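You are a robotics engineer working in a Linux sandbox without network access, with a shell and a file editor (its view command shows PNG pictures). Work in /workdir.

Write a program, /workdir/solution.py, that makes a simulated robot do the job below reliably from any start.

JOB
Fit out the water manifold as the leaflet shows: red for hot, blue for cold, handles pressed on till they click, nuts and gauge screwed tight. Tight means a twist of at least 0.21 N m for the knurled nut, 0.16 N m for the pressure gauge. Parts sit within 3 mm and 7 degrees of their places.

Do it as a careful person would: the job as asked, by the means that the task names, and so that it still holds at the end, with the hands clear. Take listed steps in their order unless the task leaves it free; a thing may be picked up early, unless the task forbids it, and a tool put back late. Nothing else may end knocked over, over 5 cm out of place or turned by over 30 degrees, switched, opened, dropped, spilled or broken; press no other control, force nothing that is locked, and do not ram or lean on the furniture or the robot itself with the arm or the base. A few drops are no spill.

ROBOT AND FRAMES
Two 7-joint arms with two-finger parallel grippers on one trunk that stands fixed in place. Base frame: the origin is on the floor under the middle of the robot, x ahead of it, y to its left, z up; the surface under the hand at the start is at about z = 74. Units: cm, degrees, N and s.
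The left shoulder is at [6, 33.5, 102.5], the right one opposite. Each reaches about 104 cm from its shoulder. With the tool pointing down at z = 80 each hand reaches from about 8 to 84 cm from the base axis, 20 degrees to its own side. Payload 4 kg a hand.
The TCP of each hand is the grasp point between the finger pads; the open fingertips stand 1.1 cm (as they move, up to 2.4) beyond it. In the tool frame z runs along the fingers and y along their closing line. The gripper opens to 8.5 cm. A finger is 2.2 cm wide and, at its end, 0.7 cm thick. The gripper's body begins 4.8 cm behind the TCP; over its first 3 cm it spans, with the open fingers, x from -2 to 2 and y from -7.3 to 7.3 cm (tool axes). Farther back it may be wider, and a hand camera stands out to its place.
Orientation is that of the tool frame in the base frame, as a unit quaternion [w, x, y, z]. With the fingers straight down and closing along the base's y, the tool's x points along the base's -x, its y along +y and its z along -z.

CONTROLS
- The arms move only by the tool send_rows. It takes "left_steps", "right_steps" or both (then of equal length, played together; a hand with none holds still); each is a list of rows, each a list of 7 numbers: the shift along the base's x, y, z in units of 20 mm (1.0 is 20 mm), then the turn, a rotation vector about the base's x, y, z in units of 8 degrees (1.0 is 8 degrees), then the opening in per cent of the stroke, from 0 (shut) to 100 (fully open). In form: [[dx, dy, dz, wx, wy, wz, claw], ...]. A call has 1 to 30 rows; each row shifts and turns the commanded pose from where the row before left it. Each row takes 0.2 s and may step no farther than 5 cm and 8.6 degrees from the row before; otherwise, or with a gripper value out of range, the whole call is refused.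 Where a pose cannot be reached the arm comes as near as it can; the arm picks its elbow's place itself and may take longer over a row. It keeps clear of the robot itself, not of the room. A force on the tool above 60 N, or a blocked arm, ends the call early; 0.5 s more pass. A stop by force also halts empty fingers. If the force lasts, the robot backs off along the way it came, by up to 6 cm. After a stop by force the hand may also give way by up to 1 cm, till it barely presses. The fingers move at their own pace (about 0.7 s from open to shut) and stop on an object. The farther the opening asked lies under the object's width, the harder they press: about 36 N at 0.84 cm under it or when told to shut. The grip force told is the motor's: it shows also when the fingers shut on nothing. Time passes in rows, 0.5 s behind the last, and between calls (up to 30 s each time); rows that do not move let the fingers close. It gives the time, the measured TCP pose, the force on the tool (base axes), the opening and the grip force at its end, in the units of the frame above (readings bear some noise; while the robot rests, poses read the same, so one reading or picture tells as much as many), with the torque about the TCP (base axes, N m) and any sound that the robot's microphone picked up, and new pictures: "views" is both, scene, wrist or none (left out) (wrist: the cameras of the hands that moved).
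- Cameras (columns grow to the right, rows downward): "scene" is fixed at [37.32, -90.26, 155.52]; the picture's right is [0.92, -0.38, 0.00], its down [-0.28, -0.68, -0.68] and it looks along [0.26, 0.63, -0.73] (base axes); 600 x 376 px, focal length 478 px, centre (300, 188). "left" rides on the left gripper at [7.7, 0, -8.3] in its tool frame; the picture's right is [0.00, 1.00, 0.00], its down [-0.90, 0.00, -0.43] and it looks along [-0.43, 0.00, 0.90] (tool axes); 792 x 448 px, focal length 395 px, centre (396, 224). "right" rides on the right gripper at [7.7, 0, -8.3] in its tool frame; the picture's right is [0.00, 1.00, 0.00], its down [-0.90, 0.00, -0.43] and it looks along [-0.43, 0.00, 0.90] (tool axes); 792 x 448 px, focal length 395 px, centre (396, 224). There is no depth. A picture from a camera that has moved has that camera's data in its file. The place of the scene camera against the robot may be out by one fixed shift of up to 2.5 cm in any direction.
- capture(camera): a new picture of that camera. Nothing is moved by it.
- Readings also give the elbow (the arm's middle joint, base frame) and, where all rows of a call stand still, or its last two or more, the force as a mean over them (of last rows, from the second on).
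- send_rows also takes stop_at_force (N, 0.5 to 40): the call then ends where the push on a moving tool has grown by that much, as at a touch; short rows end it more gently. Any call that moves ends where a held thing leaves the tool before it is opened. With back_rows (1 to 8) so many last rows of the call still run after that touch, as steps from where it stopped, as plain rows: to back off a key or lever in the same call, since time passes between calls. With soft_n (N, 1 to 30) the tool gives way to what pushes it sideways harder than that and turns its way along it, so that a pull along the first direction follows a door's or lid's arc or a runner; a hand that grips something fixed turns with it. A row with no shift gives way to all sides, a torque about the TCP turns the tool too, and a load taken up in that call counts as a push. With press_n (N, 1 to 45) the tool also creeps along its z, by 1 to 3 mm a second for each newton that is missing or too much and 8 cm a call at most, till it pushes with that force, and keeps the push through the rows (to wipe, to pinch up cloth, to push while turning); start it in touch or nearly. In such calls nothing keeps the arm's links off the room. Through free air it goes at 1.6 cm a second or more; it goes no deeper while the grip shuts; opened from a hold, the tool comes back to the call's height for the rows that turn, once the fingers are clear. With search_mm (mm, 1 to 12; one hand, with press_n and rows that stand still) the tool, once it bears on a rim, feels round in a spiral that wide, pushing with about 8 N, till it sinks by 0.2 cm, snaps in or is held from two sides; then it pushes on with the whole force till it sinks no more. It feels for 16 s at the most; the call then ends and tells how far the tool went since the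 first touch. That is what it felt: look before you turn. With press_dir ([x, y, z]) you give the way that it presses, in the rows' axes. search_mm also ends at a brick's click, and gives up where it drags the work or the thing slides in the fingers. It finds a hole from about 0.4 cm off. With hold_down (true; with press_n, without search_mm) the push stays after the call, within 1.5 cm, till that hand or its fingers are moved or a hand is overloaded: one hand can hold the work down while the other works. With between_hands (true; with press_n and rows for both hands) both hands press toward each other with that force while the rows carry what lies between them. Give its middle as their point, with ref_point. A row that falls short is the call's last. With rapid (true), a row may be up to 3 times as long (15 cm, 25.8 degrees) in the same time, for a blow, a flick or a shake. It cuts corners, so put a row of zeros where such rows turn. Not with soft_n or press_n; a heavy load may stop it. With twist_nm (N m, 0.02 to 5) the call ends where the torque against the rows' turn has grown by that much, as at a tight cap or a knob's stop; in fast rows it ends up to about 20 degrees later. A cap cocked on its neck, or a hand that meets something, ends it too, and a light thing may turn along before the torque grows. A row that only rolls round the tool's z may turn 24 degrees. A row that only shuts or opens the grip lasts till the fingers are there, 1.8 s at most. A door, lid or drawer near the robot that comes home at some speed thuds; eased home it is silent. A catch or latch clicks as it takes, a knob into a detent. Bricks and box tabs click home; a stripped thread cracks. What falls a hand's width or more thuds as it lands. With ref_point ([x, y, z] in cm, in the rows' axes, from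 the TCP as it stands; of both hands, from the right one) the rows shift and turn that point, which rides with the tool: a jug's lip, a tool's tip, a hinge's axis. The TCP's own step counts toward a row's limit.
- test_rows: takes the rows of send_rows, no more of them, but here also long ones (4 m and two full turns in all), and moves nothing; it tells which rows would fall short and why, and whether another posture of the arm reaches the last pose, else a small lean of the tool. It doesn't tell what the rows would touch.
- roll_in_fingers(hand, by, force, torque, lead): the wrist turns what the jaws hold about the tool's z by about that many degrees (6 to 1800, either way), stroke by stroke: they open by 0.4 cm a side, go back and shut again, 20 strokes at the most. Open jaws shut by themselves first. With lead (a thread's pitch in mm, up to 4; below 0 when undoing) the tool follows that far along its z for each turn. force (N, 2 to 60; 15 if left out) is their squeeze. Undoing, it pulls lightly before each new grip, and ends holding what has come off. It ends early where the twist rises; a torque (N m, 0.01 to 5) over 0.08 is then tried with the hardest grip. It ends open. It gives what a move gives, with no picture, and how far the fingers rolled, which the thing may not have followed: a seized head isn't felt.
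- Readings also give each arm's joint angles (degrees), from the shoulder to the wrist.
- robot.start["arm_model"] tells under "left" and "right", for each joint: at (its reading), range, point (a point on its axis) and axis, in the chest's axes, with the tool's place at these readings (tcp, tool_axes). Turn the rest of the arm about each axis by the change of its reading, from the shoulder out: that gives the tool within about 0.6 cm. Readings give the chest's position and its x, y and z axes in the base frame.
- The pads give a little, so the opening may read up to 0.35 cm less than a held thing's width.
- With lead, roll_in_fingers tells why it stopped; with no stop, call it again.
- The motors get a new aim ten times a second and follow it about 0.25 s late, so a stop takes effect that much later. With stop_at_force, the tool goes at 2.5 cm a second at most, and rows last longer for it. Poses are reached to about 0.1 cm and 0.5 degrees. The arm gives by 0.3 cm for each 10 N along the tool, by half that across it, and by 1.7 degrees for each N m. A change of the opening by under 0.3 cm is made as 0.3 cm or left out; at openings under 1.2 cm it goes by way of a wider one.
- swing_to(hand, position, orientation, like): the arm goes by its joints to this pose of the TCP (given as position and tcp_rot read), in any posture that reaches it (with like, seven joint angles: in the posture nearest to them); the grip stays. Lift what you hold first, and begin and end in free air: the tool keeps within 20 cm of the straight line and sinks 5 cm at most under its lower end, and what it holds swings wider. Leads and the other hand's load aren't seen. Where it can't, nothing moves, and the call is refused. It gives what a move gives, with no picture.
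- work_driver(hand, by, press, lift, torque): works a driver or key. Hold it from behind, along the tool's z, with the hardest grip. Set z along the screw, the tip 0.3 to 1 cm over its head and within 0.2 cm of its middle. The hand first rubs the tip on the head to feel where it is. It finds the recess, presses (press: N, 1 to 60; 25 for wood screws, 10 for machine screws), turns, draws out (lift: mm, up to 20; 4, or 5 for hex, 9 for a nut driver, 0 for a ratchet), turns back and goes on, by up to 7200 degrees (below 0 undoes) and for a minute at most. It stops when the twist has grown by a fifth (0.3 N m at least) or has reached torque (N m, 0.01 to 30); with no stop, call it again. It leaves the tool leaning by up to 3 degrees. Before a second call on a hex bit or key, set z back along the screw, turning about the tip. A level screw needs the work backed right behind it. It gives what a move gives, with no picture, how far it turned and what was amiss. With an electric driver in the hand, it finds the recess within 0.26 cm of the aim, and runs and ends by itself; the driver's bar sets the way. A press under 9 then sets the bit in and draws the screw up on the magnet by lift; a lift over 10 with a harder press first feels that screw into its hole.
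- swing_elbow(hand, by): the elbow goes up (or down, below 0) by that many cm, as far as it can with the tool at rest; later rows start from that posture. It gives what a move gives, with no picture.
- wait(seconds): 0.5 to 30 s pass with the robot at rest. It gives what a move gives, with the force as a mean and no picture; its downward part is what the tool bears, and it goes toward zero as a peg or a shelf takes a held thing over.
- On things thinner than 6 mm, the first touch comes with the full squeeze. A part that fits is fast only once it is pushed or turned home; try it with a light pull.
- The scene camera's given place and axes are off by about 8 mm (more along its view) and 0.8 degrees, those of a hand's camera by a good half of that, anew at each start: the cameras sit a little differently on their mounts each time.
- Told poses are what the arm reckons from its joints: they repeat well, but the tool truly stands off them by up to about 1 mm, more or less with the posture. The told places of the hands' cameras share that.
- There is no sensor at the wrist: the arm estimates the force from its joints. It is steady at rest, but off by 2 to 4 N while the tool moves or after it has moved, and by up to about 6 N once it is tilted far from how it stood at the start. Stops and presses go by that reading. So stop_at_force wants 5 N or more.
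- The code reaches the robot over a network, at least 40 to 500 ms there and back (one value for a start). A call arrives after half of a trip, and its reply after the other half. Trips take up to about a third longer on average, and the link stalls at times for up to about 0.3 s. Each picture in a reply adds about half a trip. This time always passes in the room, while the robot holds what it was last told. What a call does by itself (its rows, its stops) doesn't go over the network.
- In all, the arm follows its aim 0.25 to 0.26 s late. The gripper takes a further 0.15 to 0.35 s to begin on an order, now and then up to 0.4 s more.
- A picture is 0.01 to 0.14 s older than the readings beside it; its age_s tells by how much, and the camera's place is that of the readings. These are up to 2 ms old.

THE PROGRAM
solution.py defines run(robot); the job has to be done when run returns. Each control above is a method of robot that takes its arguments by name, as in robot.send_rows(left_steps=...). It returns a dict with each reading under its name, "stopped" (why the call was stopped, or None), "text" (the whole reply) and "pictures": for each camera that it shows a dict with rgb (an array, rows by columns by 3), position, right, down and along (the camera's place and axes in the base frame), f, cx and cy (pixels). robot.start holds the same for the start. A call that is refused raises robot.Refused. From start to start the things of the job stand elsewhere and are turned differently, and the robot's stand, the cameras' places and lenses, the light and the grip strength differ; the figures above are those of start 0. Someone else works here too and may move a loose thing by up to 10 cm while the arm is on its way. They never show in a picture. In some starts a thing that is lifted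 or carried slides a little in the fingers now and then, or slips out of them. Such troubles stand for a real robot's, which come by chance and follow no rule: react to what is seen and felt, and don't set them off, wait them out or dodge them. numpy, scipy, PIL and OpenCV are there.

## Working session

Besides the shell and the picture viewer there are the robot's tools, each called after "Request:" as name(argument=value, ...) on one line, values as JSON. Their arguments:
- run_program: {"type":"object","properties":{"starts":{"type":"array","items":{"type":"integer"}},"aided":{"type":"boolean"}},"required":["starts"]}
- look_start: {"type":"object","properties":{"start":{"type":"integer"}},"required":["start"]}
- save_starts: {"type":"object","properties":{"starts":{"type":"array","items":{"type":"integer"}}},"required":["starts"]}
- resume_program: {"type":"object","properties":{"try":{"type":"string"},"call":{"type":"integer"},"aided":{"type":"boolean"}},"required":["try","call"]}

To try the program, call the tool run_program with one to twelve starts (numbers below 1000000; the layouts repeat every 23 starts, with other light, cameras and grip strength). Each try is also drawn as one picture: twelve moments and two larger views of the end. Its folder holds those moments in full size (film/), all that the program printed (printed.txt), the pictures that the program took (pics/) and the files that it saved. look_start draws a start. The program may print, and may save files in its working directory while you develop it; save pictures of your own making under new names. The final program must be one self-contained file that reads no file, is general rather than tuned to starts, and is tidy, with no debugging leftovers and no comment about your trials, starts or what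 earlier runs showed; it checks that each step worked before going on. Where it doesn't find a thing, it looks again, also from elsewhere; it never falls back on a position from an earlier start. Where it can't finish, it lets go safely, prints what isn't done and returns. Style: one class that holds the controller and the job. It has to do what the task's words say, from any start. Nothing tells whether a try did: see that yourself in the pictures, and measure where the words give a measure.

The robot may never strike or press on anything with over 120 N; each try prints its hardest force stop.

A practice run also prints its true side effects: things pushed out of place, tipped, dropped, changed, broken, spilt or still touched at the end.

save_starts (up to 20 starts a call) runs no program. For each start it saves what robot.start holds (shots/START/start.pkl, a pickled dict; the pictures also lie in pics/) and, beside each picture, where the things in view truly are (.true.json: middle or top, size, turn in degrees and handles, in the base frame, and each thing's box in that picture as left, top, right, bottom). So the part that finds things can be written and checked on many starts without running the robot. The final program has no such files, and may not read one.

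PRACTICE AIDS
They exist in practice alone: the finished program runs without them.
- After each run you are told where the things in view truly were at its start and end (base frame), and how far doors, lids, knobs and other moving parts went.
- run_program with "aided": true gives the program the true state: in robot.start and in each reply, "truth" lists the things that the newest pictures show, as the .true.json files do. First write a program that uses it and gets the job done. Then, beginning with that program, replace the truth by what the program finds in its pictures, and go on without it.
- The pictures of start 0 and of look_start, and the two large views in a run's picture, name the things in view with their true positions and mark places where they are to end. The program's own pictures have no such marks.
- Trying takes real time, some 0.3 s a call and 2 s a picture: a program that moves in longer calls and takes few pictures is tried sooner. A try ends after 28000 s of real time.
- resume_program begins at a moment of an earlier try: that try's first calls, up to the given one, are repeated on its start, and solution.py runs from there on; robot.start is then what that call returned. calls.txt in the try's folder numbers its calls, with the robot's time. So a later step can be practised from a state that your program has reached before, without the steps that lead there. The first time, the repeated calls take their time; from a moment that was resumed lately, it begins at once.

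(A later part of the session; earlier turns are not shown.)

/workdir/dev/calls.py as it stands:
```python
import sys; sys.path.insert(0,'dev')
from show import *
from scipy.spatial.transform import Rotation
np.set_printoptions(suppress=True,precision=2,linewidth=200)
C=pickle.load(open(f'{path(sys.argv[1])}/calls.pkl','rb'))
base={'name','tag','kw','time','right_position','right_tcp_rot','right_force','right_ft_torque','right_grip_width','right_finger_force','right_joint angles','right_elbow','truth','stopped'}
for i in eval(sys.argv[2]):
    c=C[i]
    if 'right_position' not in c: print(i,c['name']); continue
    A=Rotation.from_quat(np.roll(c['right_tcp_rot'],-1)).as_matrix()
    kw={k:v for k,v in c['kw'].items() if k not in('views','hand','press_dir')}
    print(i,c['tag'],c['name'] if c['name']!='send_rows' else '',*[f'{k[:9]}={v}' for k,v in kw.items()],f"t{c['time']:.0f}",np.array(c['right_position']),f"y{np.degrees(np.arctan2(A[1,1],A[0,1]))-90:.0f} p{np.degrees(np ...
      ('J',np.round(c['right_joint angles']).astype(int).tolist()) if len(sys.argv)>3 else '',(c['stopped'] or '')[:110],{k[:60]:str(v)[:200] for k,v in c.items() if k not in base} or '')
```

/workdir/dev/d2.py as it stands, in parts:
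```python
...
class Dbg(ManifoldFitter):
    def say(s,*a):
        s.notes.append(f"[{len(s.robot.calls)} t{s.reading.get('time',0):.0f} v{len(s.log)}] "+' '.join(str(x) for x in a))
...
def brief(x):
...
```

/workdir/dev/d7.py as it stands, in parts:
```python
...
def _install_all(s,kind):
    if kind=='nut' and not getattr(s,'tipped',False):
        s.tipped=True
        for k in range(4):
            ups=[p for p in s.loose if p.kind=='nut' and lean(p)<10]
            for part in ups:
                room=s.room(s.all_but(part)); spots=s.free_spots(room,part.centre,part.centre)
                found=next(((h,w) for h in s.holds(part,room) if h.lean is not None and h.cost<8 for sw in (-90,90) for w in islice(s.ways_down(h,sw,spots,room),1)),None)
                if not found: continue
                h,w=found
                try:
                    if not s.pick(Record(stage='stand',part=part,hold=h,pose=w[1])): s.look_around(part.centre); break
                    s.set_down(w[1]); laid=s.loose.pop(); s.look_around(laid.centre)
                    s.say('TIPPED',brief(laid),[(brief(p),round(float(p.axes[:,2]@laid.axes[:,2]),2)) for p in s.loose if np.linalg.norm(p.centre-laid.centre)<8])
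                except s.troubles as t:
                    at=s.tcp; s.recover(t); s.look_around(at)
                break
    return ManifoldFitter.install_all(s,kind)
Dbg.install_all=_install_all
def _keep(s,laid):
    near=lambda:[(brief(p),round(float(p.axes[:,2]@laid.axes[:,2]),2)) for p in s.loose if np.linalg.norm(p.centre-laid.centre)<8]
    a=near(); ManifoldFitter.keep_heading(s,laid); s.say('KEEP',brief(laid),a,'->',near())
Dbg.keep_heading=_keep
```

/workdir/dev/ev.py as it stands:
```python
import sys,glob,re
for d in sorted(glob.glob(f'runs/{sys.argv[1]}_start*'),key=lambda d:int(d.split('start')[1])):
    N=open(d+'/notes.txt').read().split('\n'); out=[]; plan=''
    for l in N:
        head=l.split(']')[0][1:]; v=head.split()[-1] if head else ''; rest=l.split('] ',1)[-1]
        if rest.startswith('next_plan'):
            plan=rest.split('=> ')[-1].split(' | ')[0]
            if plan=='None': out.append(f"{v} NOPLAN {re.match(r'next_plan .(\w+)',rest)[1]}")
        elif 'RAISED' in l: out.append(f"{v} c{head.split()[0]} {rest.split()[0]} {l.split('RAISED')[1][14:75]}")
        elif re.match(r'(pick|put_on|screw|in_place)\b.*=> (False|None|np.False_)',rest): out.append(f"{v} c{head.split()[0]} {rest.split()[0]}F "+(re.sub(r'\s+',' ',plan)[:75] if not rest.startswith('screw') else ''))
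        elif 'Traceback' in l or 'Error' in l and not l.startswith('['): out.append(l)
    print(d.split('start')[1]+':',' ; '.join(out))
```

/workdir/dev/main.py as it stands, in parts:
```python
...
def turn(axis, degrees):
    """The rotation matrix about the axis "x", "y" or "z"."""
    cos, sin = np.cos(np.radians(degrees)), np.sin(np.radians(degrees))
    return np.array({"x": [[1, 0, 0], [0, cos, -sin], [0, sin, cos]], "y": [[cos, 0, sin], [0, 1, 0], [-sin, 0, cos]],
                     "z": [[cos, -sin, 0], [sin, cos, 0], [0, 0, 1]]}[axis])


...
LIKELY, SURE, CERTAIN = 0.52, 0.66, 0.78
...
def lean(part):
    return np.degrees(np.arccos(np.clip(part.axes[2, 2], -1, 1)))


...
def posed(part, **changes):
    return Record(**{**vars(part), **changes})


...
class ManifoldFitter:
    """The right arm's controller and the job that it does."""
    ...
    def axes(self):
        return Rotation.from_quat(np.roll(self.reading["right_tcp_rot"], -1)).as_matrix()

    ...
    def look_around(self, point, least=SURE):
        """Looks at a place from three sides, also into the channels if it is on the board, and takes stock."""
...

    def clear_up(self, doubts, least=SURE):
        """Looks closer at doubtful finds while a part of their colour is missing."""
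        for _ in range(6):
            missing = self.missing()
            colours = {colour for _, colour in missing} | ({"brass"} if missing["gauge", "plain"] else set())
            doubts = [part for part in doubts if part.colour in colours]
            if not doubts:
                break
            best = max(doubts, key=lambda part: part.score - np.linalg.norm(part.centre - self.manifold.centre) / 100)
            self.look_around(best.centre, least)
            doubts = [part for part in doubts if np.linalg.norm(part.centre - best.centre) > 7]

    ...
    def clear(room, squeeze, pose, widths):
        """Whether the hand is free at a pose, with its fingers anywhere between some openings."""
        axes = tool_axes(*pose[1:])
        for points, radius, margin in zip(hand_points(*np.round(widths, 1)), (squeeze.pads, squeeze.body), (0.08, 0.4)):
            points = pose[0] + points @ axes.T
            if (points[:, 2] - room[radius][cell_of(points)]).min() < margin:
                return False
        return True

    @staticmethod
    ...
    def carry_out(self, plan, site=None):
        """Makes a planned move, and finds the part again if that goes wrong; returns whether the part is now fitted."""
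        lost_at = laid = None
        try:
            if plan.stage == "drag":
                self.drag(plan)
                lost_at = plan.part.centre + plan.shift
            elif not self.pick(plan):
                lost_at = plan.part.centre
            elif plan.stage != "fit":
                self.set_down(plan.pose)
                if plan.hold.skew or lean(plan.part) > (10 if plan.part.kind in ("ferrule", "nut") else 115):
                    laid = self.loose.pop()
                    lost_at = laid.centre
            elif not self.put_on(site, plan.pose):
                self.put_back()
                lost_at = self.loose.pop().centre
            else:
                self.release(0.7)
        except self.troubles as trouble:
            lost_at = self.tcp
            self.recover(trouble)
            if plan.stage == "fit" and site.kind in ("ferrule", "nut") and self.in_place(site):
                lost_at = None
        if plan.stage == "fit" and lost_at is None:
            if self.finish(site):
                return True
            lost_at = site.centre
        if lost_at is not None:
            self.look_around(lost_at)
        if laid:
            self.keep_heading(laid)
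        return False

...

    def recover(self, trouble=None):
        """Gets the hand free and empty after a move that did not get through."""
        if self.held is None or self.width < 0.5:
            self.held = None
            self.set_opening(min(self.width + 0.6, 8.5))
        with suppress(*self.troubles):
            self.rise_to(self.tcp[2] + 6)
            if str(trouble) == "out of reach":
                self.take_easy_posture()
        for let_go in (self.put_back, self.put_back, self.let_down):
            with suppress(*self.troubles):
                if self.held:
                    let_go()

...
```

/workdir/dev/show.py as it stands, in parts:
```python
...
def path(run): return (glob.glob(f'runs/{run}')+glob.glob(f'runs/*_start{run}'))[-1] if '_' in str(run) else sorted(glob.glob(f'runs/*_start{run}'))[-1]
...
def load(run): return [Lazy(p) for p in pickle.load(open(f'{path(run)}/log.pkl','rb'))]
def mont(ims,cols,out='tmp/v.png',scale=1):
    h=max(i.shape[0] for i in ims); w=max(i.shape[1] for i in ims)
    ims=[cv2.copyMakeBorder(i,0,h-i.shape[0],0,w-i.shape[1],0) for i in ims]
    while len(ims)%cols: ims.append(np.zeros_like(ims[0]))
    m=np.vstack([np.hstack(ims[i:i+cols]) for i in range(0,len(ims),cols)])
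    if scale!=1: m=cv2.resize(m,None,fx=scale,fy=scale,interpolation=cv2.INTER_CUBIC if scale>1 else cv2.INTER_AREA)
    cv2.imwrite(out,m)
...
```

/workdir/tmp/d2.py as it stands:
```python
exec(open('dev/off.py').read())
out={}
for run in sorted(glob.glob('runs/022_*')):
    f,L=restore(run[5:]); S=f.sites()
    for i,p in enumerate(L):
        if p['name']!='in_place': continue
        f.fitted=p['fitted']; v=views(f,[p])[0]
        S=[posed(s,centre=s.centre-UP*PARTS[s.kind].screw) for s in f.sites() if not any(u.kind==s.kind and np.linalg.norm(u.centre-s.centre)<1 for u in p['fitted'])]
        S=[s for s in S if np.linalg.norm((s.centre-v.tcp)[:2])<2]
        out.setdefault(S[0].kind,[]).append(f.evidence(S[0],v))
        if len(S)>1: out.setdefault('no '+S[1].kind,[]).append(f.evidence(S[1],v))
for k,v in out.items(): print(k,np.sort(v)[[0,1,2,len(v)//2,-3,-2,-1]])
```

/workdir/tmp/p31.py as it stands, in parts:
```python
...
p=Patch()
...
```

Request:
run_program(starts=[408,403,409,414,419,422], aided=true)

```text
start 408: the program ran to its end; ended at 2280 s after 909 calls; force stops 0; side effects: none; picture: runs/040_start408/film.png
truly, at the start (base frame, cm): red pipe middle [55.5, 8.7, 78.1], turned -90.0 degrees; ferrule middle [52.5, -27.4, 74.5], turned -6.0 degrees; red pipe middle [65.5, 8.7, 78.1], turned -90.0 degrees; ferrule middle [75.3, -38.3, 74.5], turned -101.0 degrees; blue pipe middle [70.5, 8.7, 78.1], turned -90.0 degrees; ferrule middle [60.7, -48.2, 74.5], turned -133.0 degrees; blue pipe middle [60.5, 8.7, 78.1], turned -90.0 degrees; ferrule middle [52.5, -42.4, 74.5], turned 40.0 degrees; knurled nut middle [49.2, -7.9, 75.2], turned -101.0 degrees; red valve handle middle [73.5, -47.1, 74.8], turned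 119.0 degrees; knurled nut middle [39.8, -8.6, 75.2], turned -96.0 degrees; red valve handle middle [79.1, -19.4, 74.8], turned 112.0 degrees; knurled nut middle [68.3, 0.9, 75.2], turned 148.0 degrees; blue valve handle middle [49.0, -33.3, 74.8], turned 76.0 degrees; knurled nut middle [63.0, 14.5, 75.2], turned -147.0 degrees; blue valve handle middle [81.3, -45.5, 74.8], turned 176.0 degrees
truly, at the end (base frame, cm): red pipe middle [62.5, -7.7, 82.2], turned -135.0 degrees; red pipe middle [62.5, -14.3, 82.2], turned -115.0 degrees; ferrule middle [62.6, -29.3, 81.0], turned -41.0 degrees; blue pipe middle [62.5, -29.3, 82.2], turned -116.0 degrees; blue pipe middle [62.5, -22.7, 82.2], turned -91.0 degrees; knurled nut middle [62.5, -7.7, 80.7], turned -151.0 degrees; red valve handle middle [68.3, -7.7, 81.3], turned -90.0 degrees; knurled nut middle [62.5, -14.3, 80.7], turned 176.0 degrees; red valve handle middle [68.3, -14.3, 81.3], turned -90.0 degrees; knurled nut middle [62.5, -22.7, 80.7], turned -169.0 degrees; blue valve handle middle [68.3, -22.7, 81.3], turned -90.0 degrees; knurled nut middle [51.6, 39.8, 75.5], turned -113.0 degrees; blue valve handle middle [68.3, -29.3, 81.3], turned 90.0 degrees; pressure gauge middle [73.0, -18.5, 81.7], turned -133.0 degrees; manifold leaflet middle [94.6, -18.5, 87.3], turned -90.0 degrees; leg socket middle [55.5, 70.8, 75.8], turned -90.0 degrees
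Not done: the plain nut at [ 62.5 -29.2  81.2]

start 403: the program ran to its end; ended at 1969 s after 742 calls; force stops 0; side effects: none; picture: runs/040_start403/film.png
truly, at the start (base frame, cm): red pipe middle [50.5, 3.7, 78.1], turned -90.0 degrees; ferrule middle [51.5, -17.2, 74.5], turned -178.0 degrees; red pipe middle [60.5, 3.7, 78.1], turned -90.0 degrees; ferrule middle [60.8, -42.8, 74.5], turned -149.0 degrees; blue pipe middle [65.5, 3.7, 78.1], turned -90.0 degrees; ferrule middle [75.8, -31.7, 74.5], turned 81.0 degrees; blue pipe middle [55.5, 3.7, 78.1], turned -90.0 degrees; ferrule middle [46.2, -26.6, 74.5], turned -97.0 degrees; knurled nut middle [44.9, -4.7, 75.2], turned 12.0 degrees; red valve handle middle [41.7, -44.3, 74.8], turned -103.0 degrees; knurled nut middle [56.8, 10.8, 75.2], turned 104.0 degrees; red valve handle middle [35.8, -46.9, 74.8], turned -2.0 degrees; knurled nut middle [40.4, -20.3, 75.2], turned 88.0 degrees; blue valve handle middle [52.3, -26.6, 74.8], turned 143.0 degrees; knurled nut middle [63.4, 10.9, 75.2], turned -68.0 degrees; blue valve handle middle [70.5, -50.0, 74.8], turned -92.0 degrees
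truly, at the end (base frame, cm): red pipe middle [57.5, -12.7, 82.2], turned -135.0 degrees; ferrule middle [57.6, -34.3, 81.0], turned -178.0 degrees; red pipe middle [57.5, -19.3, 82.2], turned -90.0 degrees; ferrule middle [57.5, -12.7, 81.0], turned -155.0 degrees; blue pipe middle [57.6, -34.3, 82.2], turned -91.0 degrees; blue pipe middle [57.5, -27.7, 82.2], turned -93.0 degrees; ferrule middle [57.5, -19.3, 81.0], turned -126.0 degrees; knurled nut middle [57.5, -34.3, 80.7], turned -10.0 degrees; red valve handle middle [63.3, -19.3, 81.3], turned 90.0 degrees; knurled nut middle [57.5, -27.7, 80.7], turned 97.0 degrees; red valve handle middle [63.3, -12.7, 81.3], turned -90.0 degrees; knurled nut middle [57.5, -12.7, 80.7], turned 30.0 degrees; blue valve handle middle [63.3, -34.3, 81.3], turned -90.0 degrees; knurled nut middle [57.5, -19.3, 80.7], turned -98.0 degrees; blue valve handle middle [63.3, -27.7, 81.3], turned -90.0 degrees; pressure gauge middle [68.0, -23.5, 81.7], turned 110.0 degrees

start 409: the program ran to its end; ended at 2026 s after 743 calls; force stops 0; side effects: none; picture: runs/040_start409/film.png
truly, at the start (base frame, cm): red pipe middle [50.5, 13.7, 78.1], turned -90.0 degrees; ferrule middle [81.2, -35.0, 74.5], turned -117.0 degrees; red pipe middle [60.5, 13.7, 78.1], turned -90.0 degrees; ferrule middle [63.9, -36.2, 74.5], turned 131.0 degrees; blue pipe middle [65.5, 13.7, 78.1], turned -90.0 degrees; ferrule middle [50.6, -37.4, 74.5], turned 110.0 degrees; blue pipe middle [55.5, 13.7, 78.1], turned -90.0 degrees; ferrule middle [59.3, -44.1, 74.5], turned 156.0 degrees; knurled nut middle [53.0, 5.5, 75.2], turned -2.0 degrees; red valve handle middle [91.2, -41.0, 74.8], turned -115.0 degrees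; knurled nut middle [74.6, -2.2, 75.2], turned -173.0 degrees; red valve handle middle [83.7, -42.7, 74.8], turned -172.0 degrees; knurled nut middle [70.6, 5.7, 75.2], turned 124.0 degrees; blue valve handle middle [43.7, -40.6, 74.8], turned 84.0 degrees; knurled nut middle [45.8, 7.2, 75.2], turned 63.0 degrees; blue valve handle middle [73.7, -18.1, 74.8], turned 125.0 degrees
truly, at the end (base frame, cm): red pipe middle [57.5, -2.7, 82.2], turned -135.0 degrees; ferrule middle [57.5, -24.3, 81.0], turned 0.0 degrees; red pipe middle [57.5, -9.3, 82.2], turned -107.0 degrees; blue pipe middle [57.5, -24.3, 82.2], turned -121.0 degrees; blue pipe middle [57.5, -17.7, 82.2], turned -90.0 degrees; knurled nut middle [57.5, -24.3, 80.7], turned -57.0 degrees; red valve handle middle [63.3, -9.3, 81.3], turned 90.0 degrees; knurled nut middle [57.5, -9.3, 80.7], turned -168.0 degrees; red valve handle middle [63.3, -2.7, 81.3], turned -90.0 degrees; knurled nut middle [57.5, -2.7, 80.7], turned 116.0 degrees; blue valve handle middle [63.3, -17.7, 81.3], turned -90.0 degrees; knurled nut middle [57.5, -17.7, 80.7], turned -57.0 degrees; blue valve handle middle [63.3, -24.3, 81.3], turned -90.0 degrees; pressure gauge middle [68.0, -13.5, 81.7], turned -93.0 degrees; locking pin middle [49.5, 38.4, 76.7], turned -90.0 degrees; manifold leaflet middle [87.8, -10.7, 87.3], turned -91.0 degrees

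start 414: the program ran to its end; ended at 1833 s after 779 calls; force stops 0; side effects: none; picture: runs/040_start414/film.png
truly, at the start (base frame, cm): red pipe middle [55.5, -1.3, 78.1], turned -90.0 degrees; ferrule middle [63.3, -49.9, 74.5], turned -122.0 degrees; red pipe middle [65.5, -1.3, 78.1], turned -90.0 degrees; ferrule middle [82.1, -47.2, 74.5], turned 101.0 degrees; blue pipe middle [70.5, -1.3, 78.1], turned -90.0 degrees; ferrule middle [81.9, -37.5, 74.5], turned 114.0 degrees; blue pipe middle [60.5, -1.3, 78.1], turned -90.0 degrees; ferrule middle [56.4, -49.6, 74.5], turned -40.0 degrees; knurled nut middle [45.0, -0.1, 75.2], turned -54.0 degrees; red valve handle middle [50.7, -46.9, 74.8], turned 122.0 degrees; knurled nut middle [80.4, -10.1, 75.2], turned -111.0 degrees; red valve handle middle [77.5, -33.8, 74.8], turned -3.0 degrees; knurled nut middle [54.6, -21.7, 75.2], turned -166.0 degrees; blue valve handle middle [89.1, -57.0, 74.8], turned -50.0 degrees; knurled nut middle [55.8, -9.2, 75.2], turned -121.0 degrees; blue valve handle middle [49.6, -53.8, 74.8], turned 83.0 degrees
truly, at the end (base frame, cm): red pipe middle [62.5, -17.7, 82.2], turned -134.0 degrees; red pipe middle [62.6, -24.3, 82.2], turned -88.0 degrees; ferrule middle [62.6, -39.3, 81.0], turned 100.0 degrees; blue pipe middle [62.5, -39.3, 82.2], turned -87.0 degrees; ferrule middle [62.5, -32.6, 81.0], turned 114.0 degrees; blue pipe middle [62.5, -32.7, 82.2], turned -87.0 degrees; knurled nut middle [62.5, -32.7, 80.7], turned -133.0 degrees; red valve handle middle [68.3, -17.7, 81.3], turned -90.0 degrees; knurled nut middle [62.5, -24.3, 80.7], turned -79.0 degrees; red valve handle middle [68.3, -24.3, 81.3], turned 90.0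 degrees; knurled nut middle [62.5, -39.3, 80.7], turned 78.0 degrees; blue valve handle middle [68.3, -39.3, 81.3], turned 90.0 degrees; knurled nut middle [62.5, -17.7, 80.7], turned 35.0 degrees; blue valve handle middle [68.3, -32.7, 81.3], turned -90.0 degrees; pressure gauge middle [73.0, -28.5, 81.7], turned 133.0 degrees; manifold leaflet middle [95.3, -27.1, 87.3], turned -89.0 degrees

start 419: the program ran to its end; ended at 1667 s after 714 calls; force stops 0; side effects: none; picture: runs/040_start419/film.png
truly, at the start (base frame, cm): red pipe middle [55.5, 3.7, 78.1], turned -90.0 degrees; ferrule middle [59.1, -42.1, 74.5], turned 62.0 degrees; red pipe middle [65.5, 3.7, 78.1], turned -90.0 degrees; ferrule middle [43.5, -26.2, 74.5], turned 167.0 degrees; blue pipe middle [70.5, 3.7, 78.1], turned -90.0 degrees; ferrule middle [53.0, -12.9, 74.5], turned 21.0 degrees; blue pipe middle [60.5, 3.7, 78.1], turned -90.0 degrees; ferrule middle [72.0, -45.9, 74.5], turned -116.0 degrees; red valve handle middle [49.7, -46.3, 74.8], turned -19.0 degrees; knurled nut middle [76.3, 11.1, 75.2], turned 115.0 degrees; red valve handle middle [47.9, -34.0, 74.8], turned -153.0 degrees; knurled nut middle [54.2, -27.7, 75.2], turned -89.0 degrees; blue valve handle middle [67.6, -51.9, 74.8], turned -149.0 degrees; knurled nut middle [81.2, -16.9, 75.2], turned 98.0 degrees; blue valve handle middle [79.1, -41.4, 74.8], turned -166.0 degrees; pressure gauge middle [67.6, 9.1, 76.3], turned 88.0 degrees
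truly, at the end (base frame, cm): red pipe middle [62.5, -12.7, 82.2], turned -135.0 degrees; red pipe middle [62.5, -19.3, 82.2], turned -90.0 degrees; blue pipe middle [62.5, -34.3, 82.2], turned -106.0 degrees; blue pipe middle [62.5, -27.7, 82.2], turned -90.0 degrees; knurled nut middle [62.5, -27.7, 80.7], turned -67.0 degrees; red valve handle middle [68.3, -12.7, 81.3], turned -90.0 degrees; knurled nut middle [62.5, -19.3, 80.7], turned 136.0 degrees; red valve handle middle [68.3, -19.3, 81.3], turned 90.0 degrees; knurled nut middle [62.5, -34.3, 80.7], turned 180.0 degrees; blue valve handle middle [68.3, -27.7, 81.3], turned -90.0 degrees; knurled nut middle [62.5, -12.7, 80.7], turned 67.0 degrees; blue valve handle middle [68.3, -34.3, 81.3], turned -90.0 degrees; pressure gauge middle [73.0, -23.5, 81.7], turned 14.0 degrees; manifold leaflet middle [94.6, -23.0, 87.3], turned -89.0 degrees; leg socket middle [55.5, 65.8, 75.8], turned -90.0 degrees; leg socket middle [55.5, 74.6, 75.8], turned -90.0 degrees

start 422: the program ran to its end; ended at 1947 s after 808 calls; force stops 0; side effects: none; picture: runs/040_start422/film.png
truly, at the start (base frame, cm): red pipe middle [60.5, -1.3, 78.1], turned -90.0 degrees; ferrule middle [74.3, -52.4, 74.5], turned -3.0 degrees; red pipe middle [70.5, -1.3, 78.1], turned -90.0 degrees; ferrule middle [55.4, -48.7, 74.5], turned -49.0 degrees; blue pipe middle [75.5, -1.3, 78.1], turned -90.0 degrees; ferrule middle [81.8, -46.3, 74.5], turned 95.0 degrees; blue pipe middle [65.5, -1.3, 78.1], turned -90.0 degrees; ferrule middle [68.3, -60.9, 74.5], turned 134.0 degrees; knurled nut middle [58.3, -11.0, 75.2], turned -62.0 degrees; red valve handle middle [42.1, -51.1, 74.8], turned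 -73.0 degrees; knurled nut middle [66.6, -8.4, 75.2], turned 70.0 degrees; red valve handle middle [65.8, -48.4, 74.8], turned -167.0 degrees; knurled nut middle [53.0, 1.8, 75.2], turned 35.0 degrees; blue valve handle middle [61.8, -41.9, 74.8], turned -127.0 degrees; knurled nut middle [57.0, -16.8, 75.2], turned 114.0 degrees; blue valve handle middle [56.0, -27.5, 74.8], turned 107.0 degrees
truly, at the end (base frame, cm): red pipe middle [67.5, -17.7, 82.2], turned -138.0 degrees; red pipe middle [67.5, -24.3, 82.2], turned -90.0 degrees; blue pipe middle [67.5, -39.3, 82.2], turned -105.0 degrees; ferrule middle [67.6, -39.3, 81.0], turned 125.0 degrees; blue pipe middle [67.5, -32.7, 82.2], turned -87.0 degrees; knurled nut middle [67.5, -17.7, 80.7], turned 104.0 degrees; red valve handle middle [73.3, -17.7, 81.3], turned 90.0 degrees; knurled nut middle [67.5, -39.3, 80.7], turned -70.0 degrees; red valve handle middle [73.3, -24.3, 81.3], turned 89.0 degrees; knurled nut middle [67.5, -32.7, 80.7], turned -44.0 degrees; blue valve handle middle [73.3, -39.3, 81.3], turned 90.0 degrees; knurled nut middle [67.5, -24.3, 80.7], turned 110.0 degrees; blue valve handle middle [73.3, -32.7, 81.3], turned -90.0 degrees; pressure gauge middle [78.0, -28.5, 81.7], turned 10.0 degrees; manifold leaflet middle [100.3, -32.3, 87.3], turned -91.0 degrees; leg socket middle [60.5, 60.8, 75.8], turned -90.0 degrees
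```

```bash
cd /workdir; cp dev/main_final1.py solution.py; python3 dev/ev.py 040 | cut -c1-1200; for s in 403 408 409 414 419 422; do echo == $s; grep -E "TIPPED|KEEP" runs/040_start$s/notes.txt | sed 's/  */ /g' | cut -c1-170; done; python3 - <<'E'
import sys; sys.path.insert(0,'dev')
from show import *
L=load('040_start408')
last=None
for i,v in enumerate(L):
    if v.get('truth') and i>40:
        nuts=[tuple(np.round(t.get('middle'),0)) for t in v['truth'] if 'nut' in t.get('name','') and t['middle'][2]<78]
        if any(n[1]>16 for n in nuts): print(i,v['call'],v['name'],[n for n in nuts if n[1]>16])
E
```

```text
403: v16 c49 pickF <stand handle[ 41.64 -44.26 74.79] l103 s0.84 hold[77. 45.] sk0 -> [ 51.7 - ; v57 c407 set_down 'the part slipped out of the fingers')
408: v49 c363 pickF <fit ferrule[ 75.37 -38.21 74.5 ] l0 s0.84 hold[150. -4.] sk0 -> [ 62.8 -29 ; v82 NOPLAN nut ; v123 NOPLAN nut ; v168 NOPLAN nut ; v168 NOPLAN nut ; v211 NOPLAN nut ; v254 NOPLAN nut
409: 
414: 
419: v75 c642 pickF <fit nut[ 50.75 -32.26 75.2 ] l0 s0.91 hold[240. 0.] sk0 -> [ 62.5 -34.3 83
422: v65 c465 pickF <stand nut[ 56.24 -29.95 75.58] l90 s0.76 hold[281. 32.] sk0 -> [ 56. -30.9
== 403
[378 t911 v52] TIPPED nut[44.54 -5.07 75.57] l90 s0.82 [('nut[44.49 -5.16 75.58] l90 s0.71', 1.0)]
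[397 t959 v56] TIPPED nut[39.91 12.92 75.58] l90 s0.78 [('nut[39.78 12.75 75.58] l90 s0.72', 1.0)]
[432 t1045 v64] TIPPED nut[33.3 5.25 75.58] l90 s0.83 [('nut[33.35 5.24 75.58] l90 s0.68', 1.0)]
[512 t1280 v70] KEEP nut[42.02 9.01 75.21] l1 s0.67 [('nut[41.98 8.96 75.2 ] l0 s0.77', 1.0)] -> [('nut[41.98 8.96 75.2 ] l0 s0.77', 1.0)]
[596 t1527 v76] KEEP nut[34.48 4.25 75.21] l0 s0.69 [('nut[34.49 4.22 75.2 ] l0 s0.78', 1.0)] -> [('nut[34.49 4.22 75.2 ] l0 s0.78', 1.0)]
[678 t1761 v82] KEEP nut[45.73 -8.65 75.2 ] l0 s0.68 [('nut[45.66 -8.69 75.2 ] l0 s0.80', 1.0)] -> [('nut[45.66 -8.69 75.2 ] l0 s0.80', 1.0)]
== 408
[361 t777 v48] TIPPED nut[41.72 12.77 75.58] l90 s0.83 [('nut[41.97 13.16 75.58] l90 s0.69', -1.0)]
[384 t834 v56] TIPPED nut[44.24 23.2 75.58] l90 s0.84 []
[404 t880 v60] TIPPED nut[39.74 -4.82 75.58] l90 s0.68 [('nut[39.79 -4.65 75.58] l90 s0.72', -1.0)]
[490 t1108 v66] KEEP nut[33.32 5.73 75.22] l1 s0.66 [('nut[32.9 6.09 75.2 ] l180 s0.70', -1.0)] -> [('nut[32.9 6.09 75.2 ] l180 s0.70', -1.0)]
[508 t1153 v70] KEEP nut[50.03 -4.98 75.59] l89 s0.70 [('nut[49.81 -5.21 75.58] l90 s0.70', 1.0)] -> [('nut[49.81 -5.21 75.58] l90 s0.70', 1.0)]
[530 t1203 v74] KEEP nut[44.24 25.07 75.22] l1 s0.66 [('nut[43.92 25.16 75.2 ] l0 s0.82', 1.0)] -> [('nut[43.92 25.16 75.2 ] l0 s0.82', 1.0)]
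[615 t1429 v80] KEEP nut[50.73 -7.24 75.2 ] l0 s0.70 [('nut[50.72 -7.2 75.2 ] l0 s0.85', 1.0)] -> [('nut[50.72 -7.2 75.2 ] l0 s0.85', 1.0)]
== 409
[379 t906 v49] TIPPED nut[40.05 13.23 75.59] l90 s0.88 [('nut[39.78 12.94 75.58] l90 s0.72', 1.0)]
[400 t967 v53] TIPPED nut[45.72 0.35 75.58] l90 s0.85 [('nut[45.95 0.52 75.58] l90 s0.71', 1.0)]
[548 t1412 v61] KEEP nut[40. 13.03 75.21] l0 s0.66 [('nut[39.95 13.02 75.2 ] l0 s0.88', 1.0)] -> [('nut[39.95 13.02 75.2 ] l0 s0.88', 1.0)]
[628 t1672 v67] KEEP nut[45.69 2.11 75.21] l0 s0.68 [('nut[45.67 2.02 75.2 ] l0 s0.91', 1.0)] -> [('nut[45.67 2.02 75.2 ] l0 s0.91', 1.0)]
== 414
[140 t325 v26] KEEP handle[ 73.17 -52.79 74.8 ] l103 s0.87 [('handle[ 73.06 -53.02 74.79] l103 s0.87', 0.97)] -> [('handle[ 73.06 -53.02 74.79] l103 s0.87', 0.97)]
[368 t766 v51] TIPPED nut[ 50.84 -21.78 75.58] l90 s0.86 [('nut[ 50.81 -21.65 75.58] l90 s0.77', -1.0)]
[387 t813 v55] TIPPED nut[ 73.31 -52.7 75.58] l90 s0.83 [('nut[ 70.16 -50.12 75.58] l90 s0.72', 0.98)]
[405 t850 v59] TIPPED nut[44.29 9.77 75.58] l90 s0.83 [('nut[44.12 9.55 75.58] l90 s0.70', 1.0)]
[426 t901 v63] TIPPED nut[41.12 -0.23 75.58] l90 s0.75 [('nut[41.18 -0.06 75.58] l90 s0.70', -1.0)]
[447 t951 v67] KEEP nut[40.51 10.25 75.21] l0 s0.70 [('nut[40.51 10.27 75.2 ] l0 s0.80', 1.0)] -> [('nut[40.51 10.27 75.2 ] l0 s0.80', 1.0)]
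[525 t1160 v73] KEEP nut[ 65.57 -55.29 75.22] l1 s0.72 [('nut[ 65.61 -55.34 75.2 ] l0 s0.77', 1.0)] -> [('nut[ 65.61 -55.34 75.2 ] l0 s0.77', 1.0)]
[605 t1370 v79] KEEP nut[41.03 1.01 75.21] l0 s0.73 [('nut[41.03 0.89 75.2 ] l180 s0.69', -1.0)] -> [('nut[41.03 0.89 75.2 ] l180 s0.69', -1.0)]
[625 t1419 v83] KEEP nut[43.97 -3.7 75.58] l90 s0.69 [('nut[43.78 -3.86 75.58] l90 s0.76', 1.0)] -> [('nut[43.78 -3.86 75.58] l90 s0.76', 1.0)]
[643 t1464 v87] KEEP nut[45.22 -5.73 75.2 ] l0 s0.76 [('nut[45.2 -5.69 75.2 ] l0 s0.82', 1.0)] -> [('nut[45.2 -5.69 75.2 ] l0 s0.82', 1.0)]
[715 t1652 v93] KEEP nut[ 50.78 -23.45 75.21] l0 s0.66 [('nut[ 50.76 -23.53 75.2 ] l0 s0.84', 1.0)] -> [('nut[ 50.76 -23.53 75.2 ] l0 s0.84', 1.0)]
== 419
[361 t737 v48] TIPPED nut[43. 1.85 75.58] l90 s0.91 [('nut[42.82 1.71 75.58] l90 s0.76', 1.0)]
[380 t783 v52] TIPPED nut[ 50.73 -31.76 75.58] l90 s0.88 [('nut[ 50.42 -31.66 75.58] l90 s0.78', -1.0)]
[398 t825 v56] TIPPED nut[44.5 15.49 75.59] l89 s0.74 [('nut[45.06 16.21 75.58] l90 s0.74', 1.0)]
[483 t1044 v62] KEEP nut[41.16 13.04 75.22] l1 s0.74 [('nut[41.09 13.1 75.2 ] l0 s0.88', 1.0)] -> [('nut[41.09 13.1 75.2 ] l0 s0.88', 1.0)]
[562 t1246 v68] KEEP nut[44.53 -0.22 75.22] l1 s0.72 [('nut[44.41 -0.17 75.2 ] l0 s0.89', 1.0)] -> [('nut[44.41 -0.17 75.2 ] l0 s0.89', 1.0)]
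[640 t1456 v74] KEEP nut[ 50.74 -32.26 75.21] l0 s0.69 [('nut[ 50.75 -32.26 75.2 ] l0 s0.91', 1.0)] -> [('nut[ 50.75 -32.26 75.2 ] l0 s0.91', 1.0)]
== 422
[385 t820 v48] TIPPED nut[ 55.25 -20.26 75.58] l90 s0.91 [('nut[ 55.31 -20.24 75.58] l90 s0.72', -1.0)]
[405 t866 v52] TIPPED nut[53.04 -8.7 75.58] l90 s0.90 [('nut[53.07 -8.69 75.58] l90 s0.73', 1.0)]
[425 t912 v56] TIPPED nut[ 55.79 -30.07 75.58] l90 s0.87 [('nut[ 56.24 -29.95 75.58] l90 s0.76', -1.0)]
[443 t957 v60] TIPPED nut[49.98 6.48 75.59] l90 s0.86 [('nut[49.72 6.34 75.58] l90 s0.74', -1.0)]
[463 t1010 v64] KEEP nut[49.46 7.8 75.2 ] l0 s0.74 [('nut[49.25 7.69 75.2 ] l180 s0.74', -1.0)] -> [('nut[49.25 7.69 75.2 ] l180 s0.74', -1.0)]
[491 t1090 v72] KEEP nut[50.23 -4.26 75.21] l0 s0.66 [('nut[50.22 -4.25 75.2 ] l0 s0.88', 1.0)] -> [('nut[50.22 -4.25 75.2 ] l0 s0.88', 1.0)]
[567 t1296 v78] KEEP nut[ 55.74 -12.44 75.22] l1 s0.66 [('nut[ 55.74 -12.44 75.2 ] l0 s0.90', 1.0)] -> [('nut[ 55.74 -12.44 75.2 ] l0 s0.90', 1.0)]
[645 t1501 v84] KEEP nut[51.01 3.72 75.59] l89 s0.80 [('nut[50.94 3.52 75.58] l90 s0.74', 1.0)] -> [('nut[50.94 3.52 75.58] l90 s0.74', 1.0)]
[664 t1549 v88] KEEP nut[50.53 1.43 75.2 ] l0 s0.74 [('nut[50.48 1.44 75.2 ] l0 s0.86', 1.0)] -> [('nut[50.48 1.44 75.2 ] l0 s0.86', 1.0)]
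[743 t1759 v94] KEEP nut[ 55.72 -31.08 75.21] l0 s0.69 [('nut[ 55.7 -31.06 75.2 ] l0 s0.89', 1.0)] -> [('nut[ 55.7 -31.06 75.2 ] l0 s0.89', 1.0)]Traceback (most recent call last):
  File "<stdin>", line 7, in <module>
KeyError: 'middle'
```

```bash
cd /workdir; sed -n '/TIPPED nut\[41.72/,/TIPPED nut\[39.74/p' runs/040_start408/notes.txt | sed 's/  */ /g' | cut -c1-200; python3 - <<'E'
import sys; sys.path.insert(0,'dev')
from show import *
L=load('040_start408')
print(L[50]['truth'][0] if isinstance(L[50]['truth'],list) else L[50]['truth'])
mont([L[i]['rgb'] for i in (48,49,50,51,52,53,54,55)],4,'/tmp/v408.png',0.5)
E
python3 dev/calls.py 040_start408 "range(362,386)" | sed 's/{.*//' | cut -c1-170; sed -n 906,1027p dev/main.py
```

```text
[361 t777 v48] TIPPED nut[41.72 12.77 75.58] l90 s0.83 [('nut[41.97 13.16 75.58] l90 s0.69', -1.0)]
[363 t784 v49] pick => False | tcp [48.98 -7.15 80.09] w 4.8
[367 t796 v52] look_around ([49.18 -7.83 75.2 ]) => (nut[ 26.2 -32.06 75.2 ] l0 s0.50) | tcp [45.06 -5.4 93.59] w 8.49
[373 t810 v53] pick => True | tcp [62.96 13.76 76.96] w 3.09
[378 t821 v53] set_down => None | tcp [42.62 23.78 76.18] w 4.29
[384 t834 v56] look_around ([44.24 23.2 75.58]) => (nut[44.16 22.98 75.58] l90 s0.61,none) | tcp [39.6 23.69 93.62] w 8.52
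[384 t834 v56] TIPPED nut[44.24 23.2 75.58] l90 s0.84 []
[391 t848 v57] pick => True | tcp [39.34 -8.05 76.92] w 3.12
[397 t860 v57] set_down => None | tcp [41.02 -5.9 76.23] w 4.32
[404 t880 v60] look_around ([39.74 -4.82 75.58]) => (ferrule[ 25.19 -34.89 75.09] l90 s0.34,ferrule[ 25.07 -19.46 75.09] l90 s0.31) | tcp [35.32 -3.05 93.55] w 8.52
[404 t880 v60] TIPPED nut[39.74 -4.82 75.58] l90 s0.68 [('nut[39.79 -4.65 75.58] l90 s0.72', -1.0)]
{'name': 'red pipe', 'centre': [62.5, -7.7, 82.2], 'size': [1.6, 1.6, 7.0], 'yaw': -136.0, 'tilt': 0, 'foot_top_z': [78.7, 85.7]}
362 pick  right_ste=10 t784 [48.98 -7.15 80.09] y-75 p32.0 w4.8 F [-0.  2.  0.]   
363 look_around  right_ste=22 t789 [ 49.4  -12.54  93.64] y-209 p-20.2 w8.49 F [-1.  0. -0.]   
364 look_around swing_elbow by=30 t790 [ 49.41 -12.54  93.64] y-209 p-20.2 w8.49 F [-1.  1.  1.]   
365 look_around  right_ste=11 t793 [ 42.85 -11.61  93.61] y-149 p-19.9 w8.49 F [ 0. -1.  1.]   
366 look_around  right_ste=11 t796 [45.06 -5.4  93.59] y-89 p-19.9 w8.49 F [-2. -2.  1.]   
367 pick  right_ste=29 t804 [62.87 13.8  80.12] y90 p31.8 w3.75 F [ 0. -2.  2.]   
368 pick  right_ste=1 t805 [62.96 13.68 80.08] y-270 p32.1 w3.75 F [-1. -2.  1.]   
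369 pick  right_ste=6 stop_at_f=10 t807 [62.97 13.83 77.17] y-270 p32.0 w3.75 F [ 0. -3.  3.]   
370 pick  right_ste=3 t808 [62.93 13.83 76.94] y90 p32.0 w3.75 F [ 0. -3.  1.]   
371 pick  right_ste=3 t809 [62.96 13.75 76.91] y-270 p32.0 w3.75 F [-0. -2.  1.]   
372 pick  right_ste=1 t810 [62.96 13.76 76.96] y-270 p32.1 w3.09 F [ 0. -2.  2.]   
373 set_down  right_ste=1 t811 [62.88 13.8  78.04] y-270 p31.9 w3.09 F [ 1. -1.  1.]   
374 set_down  right_ste=27 t817 [42.62 23.91 77.57] y-200 p-58.1 w3.09 F [-1. -1. -0.]   
375 set_down  right_ste=2 stop_at_f=8 t818 [42.79 23.75 76.82] y-200 p-58.1 w3.09 F [-1.  0.  0.]   
376 set_down  right_ste=6 stop_at_f=6 t820 [42.63 23.77 76.31] y-200 p-57.9 w3.09 F [-0.  1.  2.]   
377 set_down  right_ste=1 t821 [42.62 23.78 76.18] y-200 p-57.9 w4.29 F [-0.  1.  1.]   
378 look_around  right_ste=1 t822 [42.54 23.82 77.33] y-200 p-57.8 w4.29 F [-0. -0.  1.]   
379 look_around swing_elbow by=30 t824 [42.57 23.82 77.34] y-200 p-57.9 w4.29 F [-1.  0.  0.]   
380 look_around  right_ste=8 t827 [46.45 19.02 93.65] y-184 p-20.0 w8.52 F [-0. -1. -0.]   
381 look_around  right_ste=11 t830 [40.11 17.05 93.47] y-124 p-20.1 w8.52 F [ 0. -2.  1.]   
382 look_around swing_elbow by=30 t831 [40.12 17.06 93.49] y-124 p-20.1 w8.52 F [-1. -1.  2.]   
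383 look_around  right_ste=11 t834 [39.6  23.69 93.62] y-64 p-19.7 w8.52 F [-0. -4.  2.]   
384 pick swing_elbow by=30 t839 [39.59 23.7  93.62] y-64 p-19.5 w8.52 F [ 0. -2. -0.]   
385 pick  right_ste=10 t841 [39.35 -8.07 79.97] y-60 p31.7 w4.8 F [0. 0. 1.]   
    def survey(self, stations):
        """Pictures of the work area, straight down from above."""
        return [self.look([looking_down(SHOULDER + turn("z", bearing) @ [reach, 0, 7.5], 180.0 + bearing)])
                for reach, bearing in stations]

    def spot_manifold(self, views):
        """The manifold's rough pose: a wood and brass oblong with table all round it."""
        counts = self.plan_view(views, BOARD_TOP)
        total = np.maximum(counts[1:].sum(0), 1)
        warm, green = (counts[WARM] + counts[RED] + counts[BLUE]) / total, counts[GREEN] / total
        offsets = np.stack(np.meshgrid(*[np.arange(-22, 22.1, CELL)] * 2, indexing="ij"), 2)
        best = (-np.inf,)
        for yaw in np.arange(-30, 30.1, 1.0):
            local = np.abs(offsets @ turn("z", yaw)[:2, :2])
            outside = np.maximum(local[..., 0] - 8.5, local[..., 1] - 15)
            rim, surround = (outside < 0) & (outside > -1.5), (outside > 0) & (outside < 1.5)
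            inside = (rim / rim.sum() + (outside < 0) / (outside < 0).sum()) / 2
            score = cv2.filter2D(warm - green, -1, inside) + cv2.filter2D(green - warm, -1, surround / surround.sum())
            cell = np.unravel_index(score.argmax(), score.shape)
            best = max(best, (score[cell], yaw, MAP_X[cell], MAP_Y[cell]))
        score, yaw, x, y = best
        axes = turn("z", yaw)
        return Record(kind="board", centre=np.array([x, y, TABLE]) - axes @ [5.0, 0, 0], axes=axes, score=score)

    def view_manifold(self):
        """Pictures of the manifold from four sides, which also show how the camera sits on the hand."""
        above = self.manifold.centre + self.manifold.axes @ [2.0, 0.0, 19.0]
        return [self.look([(above, yaw, 0.0)]) for yaw in (280.0, 200.0, 120.0, 50.0)]

    def measure_manifold(self, views):
        """Finds the manifold's exact pose and the camera's seat together; returns whether they fit the pictures."""
        greens = [cv2.GaussianBlur((self.colours(view) == GREEN).astype(np.float32), (0, 0), 1.5) for view in views]
        tint = np.float32([0.5, 0, -0.5])
        cutouts = [posed(view, tone=green[..., None] * tint) for view, green in zip(views, greens)]
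        for self.manifold.kind, pictures, reaches in (("slab", cutouts, (3, 3, 3, 2.5, 2.5, 2, 2, 1.5, 1.5, 1, 1, 0.7)),
                                                      ("slab", views, (0.6, 0.5, 0.4, 0.3)),
                                                      ("board", views, (0.4, 0.3, 0.2, 0.2)),
                                                      ("manifold", views, (0.2, 0.15, 0.12, 0.1, 0.1, 0.1, 0.1))):
            self.fit(self.manifold, pictures, (1, 1, 1e-3, 1e-3, 1e-3, 2), reaches, calibrate=True)
        return np.median([self.edge_support(self.manifold, view) for view in views[-4:]]) > 0.55

    def read_labels(self, views):
        """1 if the manifold's red label is on its +y side, -1 if the blue one is."""
        votes = 0
        for side, view in product((1, -1), views):
            label = surface_points([(-3.1, -2.1, 6.3 * side, 8.7 * side, BOARD_TOP, BOARD_TOP)], 0.2)
            colours = self.sample(self.colours(view), self.project(view, placed(self.manifold, label)))
            votes += side * (np.mean(colours == RED) - np.mean(colours == BLUE))
        return np.sign(votes) or 1

    def map_scene(self, views):
        """Maps the table top and the heights of the manifold and of the leaflets on it."""
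        counts = self.plan_view(views, 0.0)
        green, sure = opened(counts[GREEN] > 0, 0.5), opened(counts[GREEN] > 0.4 * counts[1:].sum(0), 1.0)
        _, labels, stats, _ = cv2.connectedComponentsWithStats(sure.astype(np.uint8))
        top = labels == 1 + stats[1:, cv2.CC_STAT_AREA].argmax()
        table = footprint(np.c_[MAP_X[top], MAP_Y[top]])
        self.board = footprint(placed(self.manifold, manifold_solids()[0]))
        self.covered = table & ~green & ~widened(self.board, 1.5)
        broad = cv2.morphologyEx(self.covered.astype(np.uint8), cv2.MORPH_OPEN, np.ones((33, 33), np.uint8)) > 0
        ramp = np.zeros(MAP_X.shape, np.float32)
        for row in range(1, len(ramp)):
            ramp[row] = np.where(broad[row] | (ramp[row - 1] > 8) & ~green[row], ramp[row - 1] + 2.05 * CELL, 0)
        self.solid_heights = TABLE + np.minimum(ramp, 27.5)
        for solid in manifold_solids():
            self.raise_map(self.solid_heights, placed(self.manifold, solid))
        self.table = table & (ramp < 3)
        self.covered &= ~widened(ramp > 0, 1.0)

    @staticmethod
    def raise_map(heights, solid):
        cells = footprint(solid)
        heights[cells] = np.maximum(heights[cells], solid[:, 2].max())

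    def map_clutter(self, views):
        """Maps the pipe rack and, as clutter, all else that is seen to cover the table."""
        pipes = np.array([part.centre[:2] for part in self.loose if part.kind == "pipe" and lean(part) < 10])
        if len(pipes) > 1:
            along, across = np.linalg.svd(pipes - pipes.mean(0))[2]
            offsets = np.stack([MAP_X, MAP_Y], 2) - pipes.mean(0)
            rack = self.covered & (np.abs(offsets @ along) < 20) & (np.abs(offsets @ across) < 2.2)
            self.rack = opened(rack & ~self.under([part for part in self.loose if part.kind != "pipe"], 0.25), 0.75)
        cells = self.covered & ~widened(self.rack, 1.0)
        points, heights = np.stack([MAP_X, MAP_Y, np.full(MAP_X.shape, TABLE)], 2)[cells], widened(self.heights(), 0.25)
        cells[cells] = np.any([self.in_sight(points, self.camera(view)[0], heights)
                               & (self.sample(view.open, self.project(view, points)) > 0) for view in views], 0)
        self.clutter = opened(cells & ~self.under(self.loose, 1.5), 0.5)

    @staticmethod
    def under(parts, margin):
        """The map's cells under and round some parts."""
        return widened(np.any([footprint(corners(part)) for part in parts] + [np.zeros(MAP_X.shape, bool)], 0), margin)

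    def heights(self, parts=None):
        """The height map with some parts on it, or all."""
        heights = np.maximum(self.solid_heights, TABLE + RACK_TOP * self.rack + CLUTTER_TOP * self.clutter)
        for part in self.loose + self.fitted if parts is None else parts:
            for solid in SHAPES[part.kind].solids:
                self.raise_map(heights, placed(part, solid))
        return heights.astype(np.float32)

    def study_scene(self):
        """Finds the manifold and the parts, and maps what is in the way."""
        self.park_left_arm()
        for _ in range(3):
            self.take_easy_posture()
            views = self.survey(WORK_AREA)
            self.learn_table_colour(views)
            self.manifold = self.spot_manifold(views)
            views += self.view_manifold()
            if self.measure_manifold(views):
                break
        else:
            raise RuntimeError("the manifold was not found")
        self.hot_side = self.read_labels(views)
        self.open_sites = self.sites()
        self.map_scene(views)
        doubts = self.take_stock(views)
        self.map_clutter(views)
        self.clear_up(doubts)
        if not self.missing():
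            self.strangers = widened(self.clutter, 0.5)
```

View /tmp/v408.png

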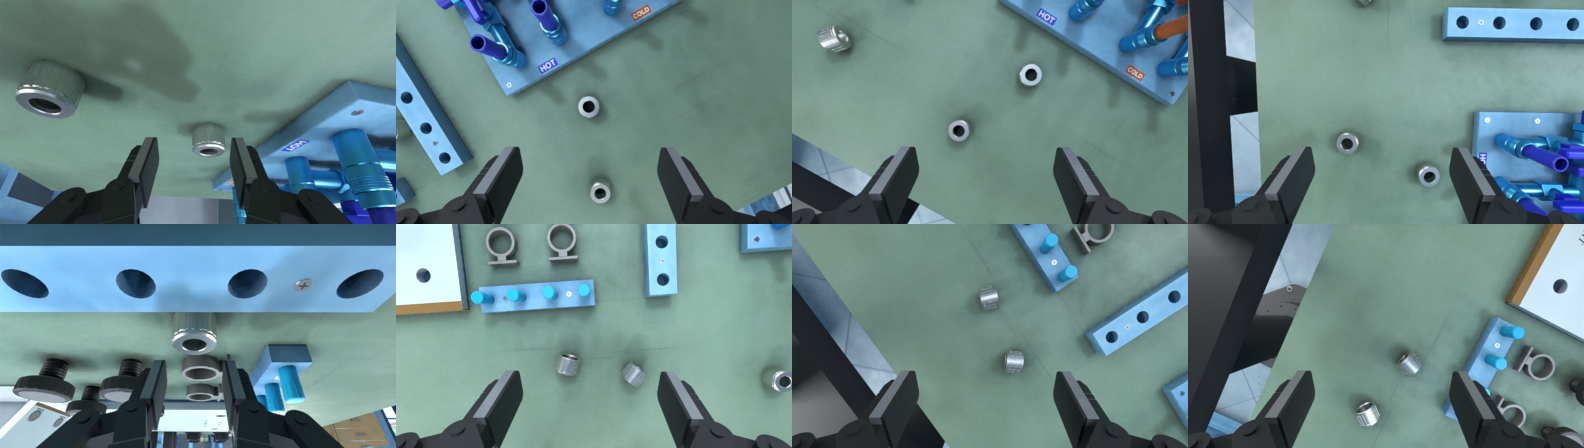

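```bash
cd /workdir; python3 - <<'E'
s=open('dev/main.py').read()
def rep(a,b):
    global s
    assert s.count(a)==1,a
    s=s.replace(a,b)
rep('        lost_at = laid = None\n','        lost_at = None\n')
rep('''                    laid = self.loose.pop()
                    lost_at = laid.centre
''','''                    self.check_laid(self.loose.pop())
''')
a=s.index('        if laid:\n'); b=s.index('    def recover(')
s=s[:a]+'        return False\n\n'+s[b:]
rep('''    def clear_up(self, doubts, least=SURE):''','''    def check_laid(self, laid):
        """Looks how a part has come to lie; where it was just set down, a doubtful find will do.

        A nut on its side looks alike from both ends, so it is taken to point the way that it was laid.
        """
        def same(part):
            alike = (part.kind, part.colour) == (laid.kind, laid.colour)
            return alike and np.linalg.norm(part.centre - laid.centre) < 5

        doubts = self.look_around(laid.centre)
        if not any(map(same, self.loose)):
            self.loose += [part for part in doubts if same(part) and part.score > LIKELY][:1]
        for part in filter(same, self.loose):
            if part.kind == "nut" and 45 < lean(part) < 135 and part.axes[:, 2] @ laid.axes[:, 2] < -0.7:
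                part.axes = part.axes @ turn("x", 180)

    def clear_up(self, doubts, least=SURE):''')
open('dev/main.py','w').write(s)
h=open('dev/d7.py').read()
h=h.replace("laid=s.loose.pop(); s.look_around(laid.centre)","laid=s.loose.pop(); s.check_laid(posed(laid,axes=laid.axes@turn('x',180*(k%2==0))))")
h=h[:h.index('def _keep')]+'''def _keep(s,laid):
    ManifoldFitter.check_laid(s,laid); s.say('KEEP',brief(laid),[(brief(p),round(float(p.axes[:,2]@laid.axes[:,2]),2)) for p in s.loose if np.linalg.norm(p.centre-laid.centre)<6])
Dbg.check_laid=_keep
'''
open('dev/d7.py','w').write(h)
E
diff dev/main_final1.py dev/main.py; awk 'length>120' dev/main.py | wc -l; cat dev/main.py dev/d2.py dev/d7.py > solution.py; python3 -c "import ast;ast.parse(open('solution.py').read())"
```

```text
1085a1086,1101
>     def check_laid(self, laid):
>         """Looks how a part has come to lie; where it was just set down, a doubtful find will do.
> 
>         A nut on its side looks alike from both ends, so it is taken to point the way that it was laid.
>         """
>         def same(part):
>             alike = (part.kind, part.colour) == (laid.kind, laid.colour)
>             return alike and np.linalg.norm(part.centre - laid.centre) < 5
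> 
>         doubts = self.look_around(laid.centre)
>         if not any(map(same, self.loose)):
>             self.loose += [part for part in doubts if same(part) and part.score > LIKELY][:1]
>         for part in filter(same, self.loose):
>             if part.kind == "nut" and 45 < lean(part) < 135 and part.axes[:, 2] @ laid.axes[:, 2] < -0.7:
>                 part.axes = part.axes @ turn("x", 180)
> 
1230,1231c1246,1250
<         """The best tool pose for fitting a part straight from a hold, with its cost, or None."""
<         if hold.lean is None:
---
>         """The best tool pose for fitting a part straight from a hold, with its cost, or None.
> 
>         A nut on its side has to be stood up first: only then does it show which end is which.
>         """
>         if hold.lean is None or site.kind == "nut" and lean(hold.part) > 45:
1475c1494
<         """Sets the held part down on a bare place nearby, to take it afresh."""
---
>         """Sets the held part down on a bare place nearby, to take it afresh; with less pitch if need be."""
1478c1497,1499
<         way = next(self.ways_down(hold, 0.0, self.free_spots(room, self.tcp, self.tcp), room), None)
---
>         spots = self.free_spots(room, self.tcp, self.tcp)
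>         way = next((way for share in (0.0, 0.2, 0.5, 1.0)
>                     for way in self.ways_down(hold, -share * self.pitch, spots, room)), None)
1629c1650
<                     lost_at = self.loose.pop().centre
---
>                     self.check_laid(self.loose.pop())
0
```

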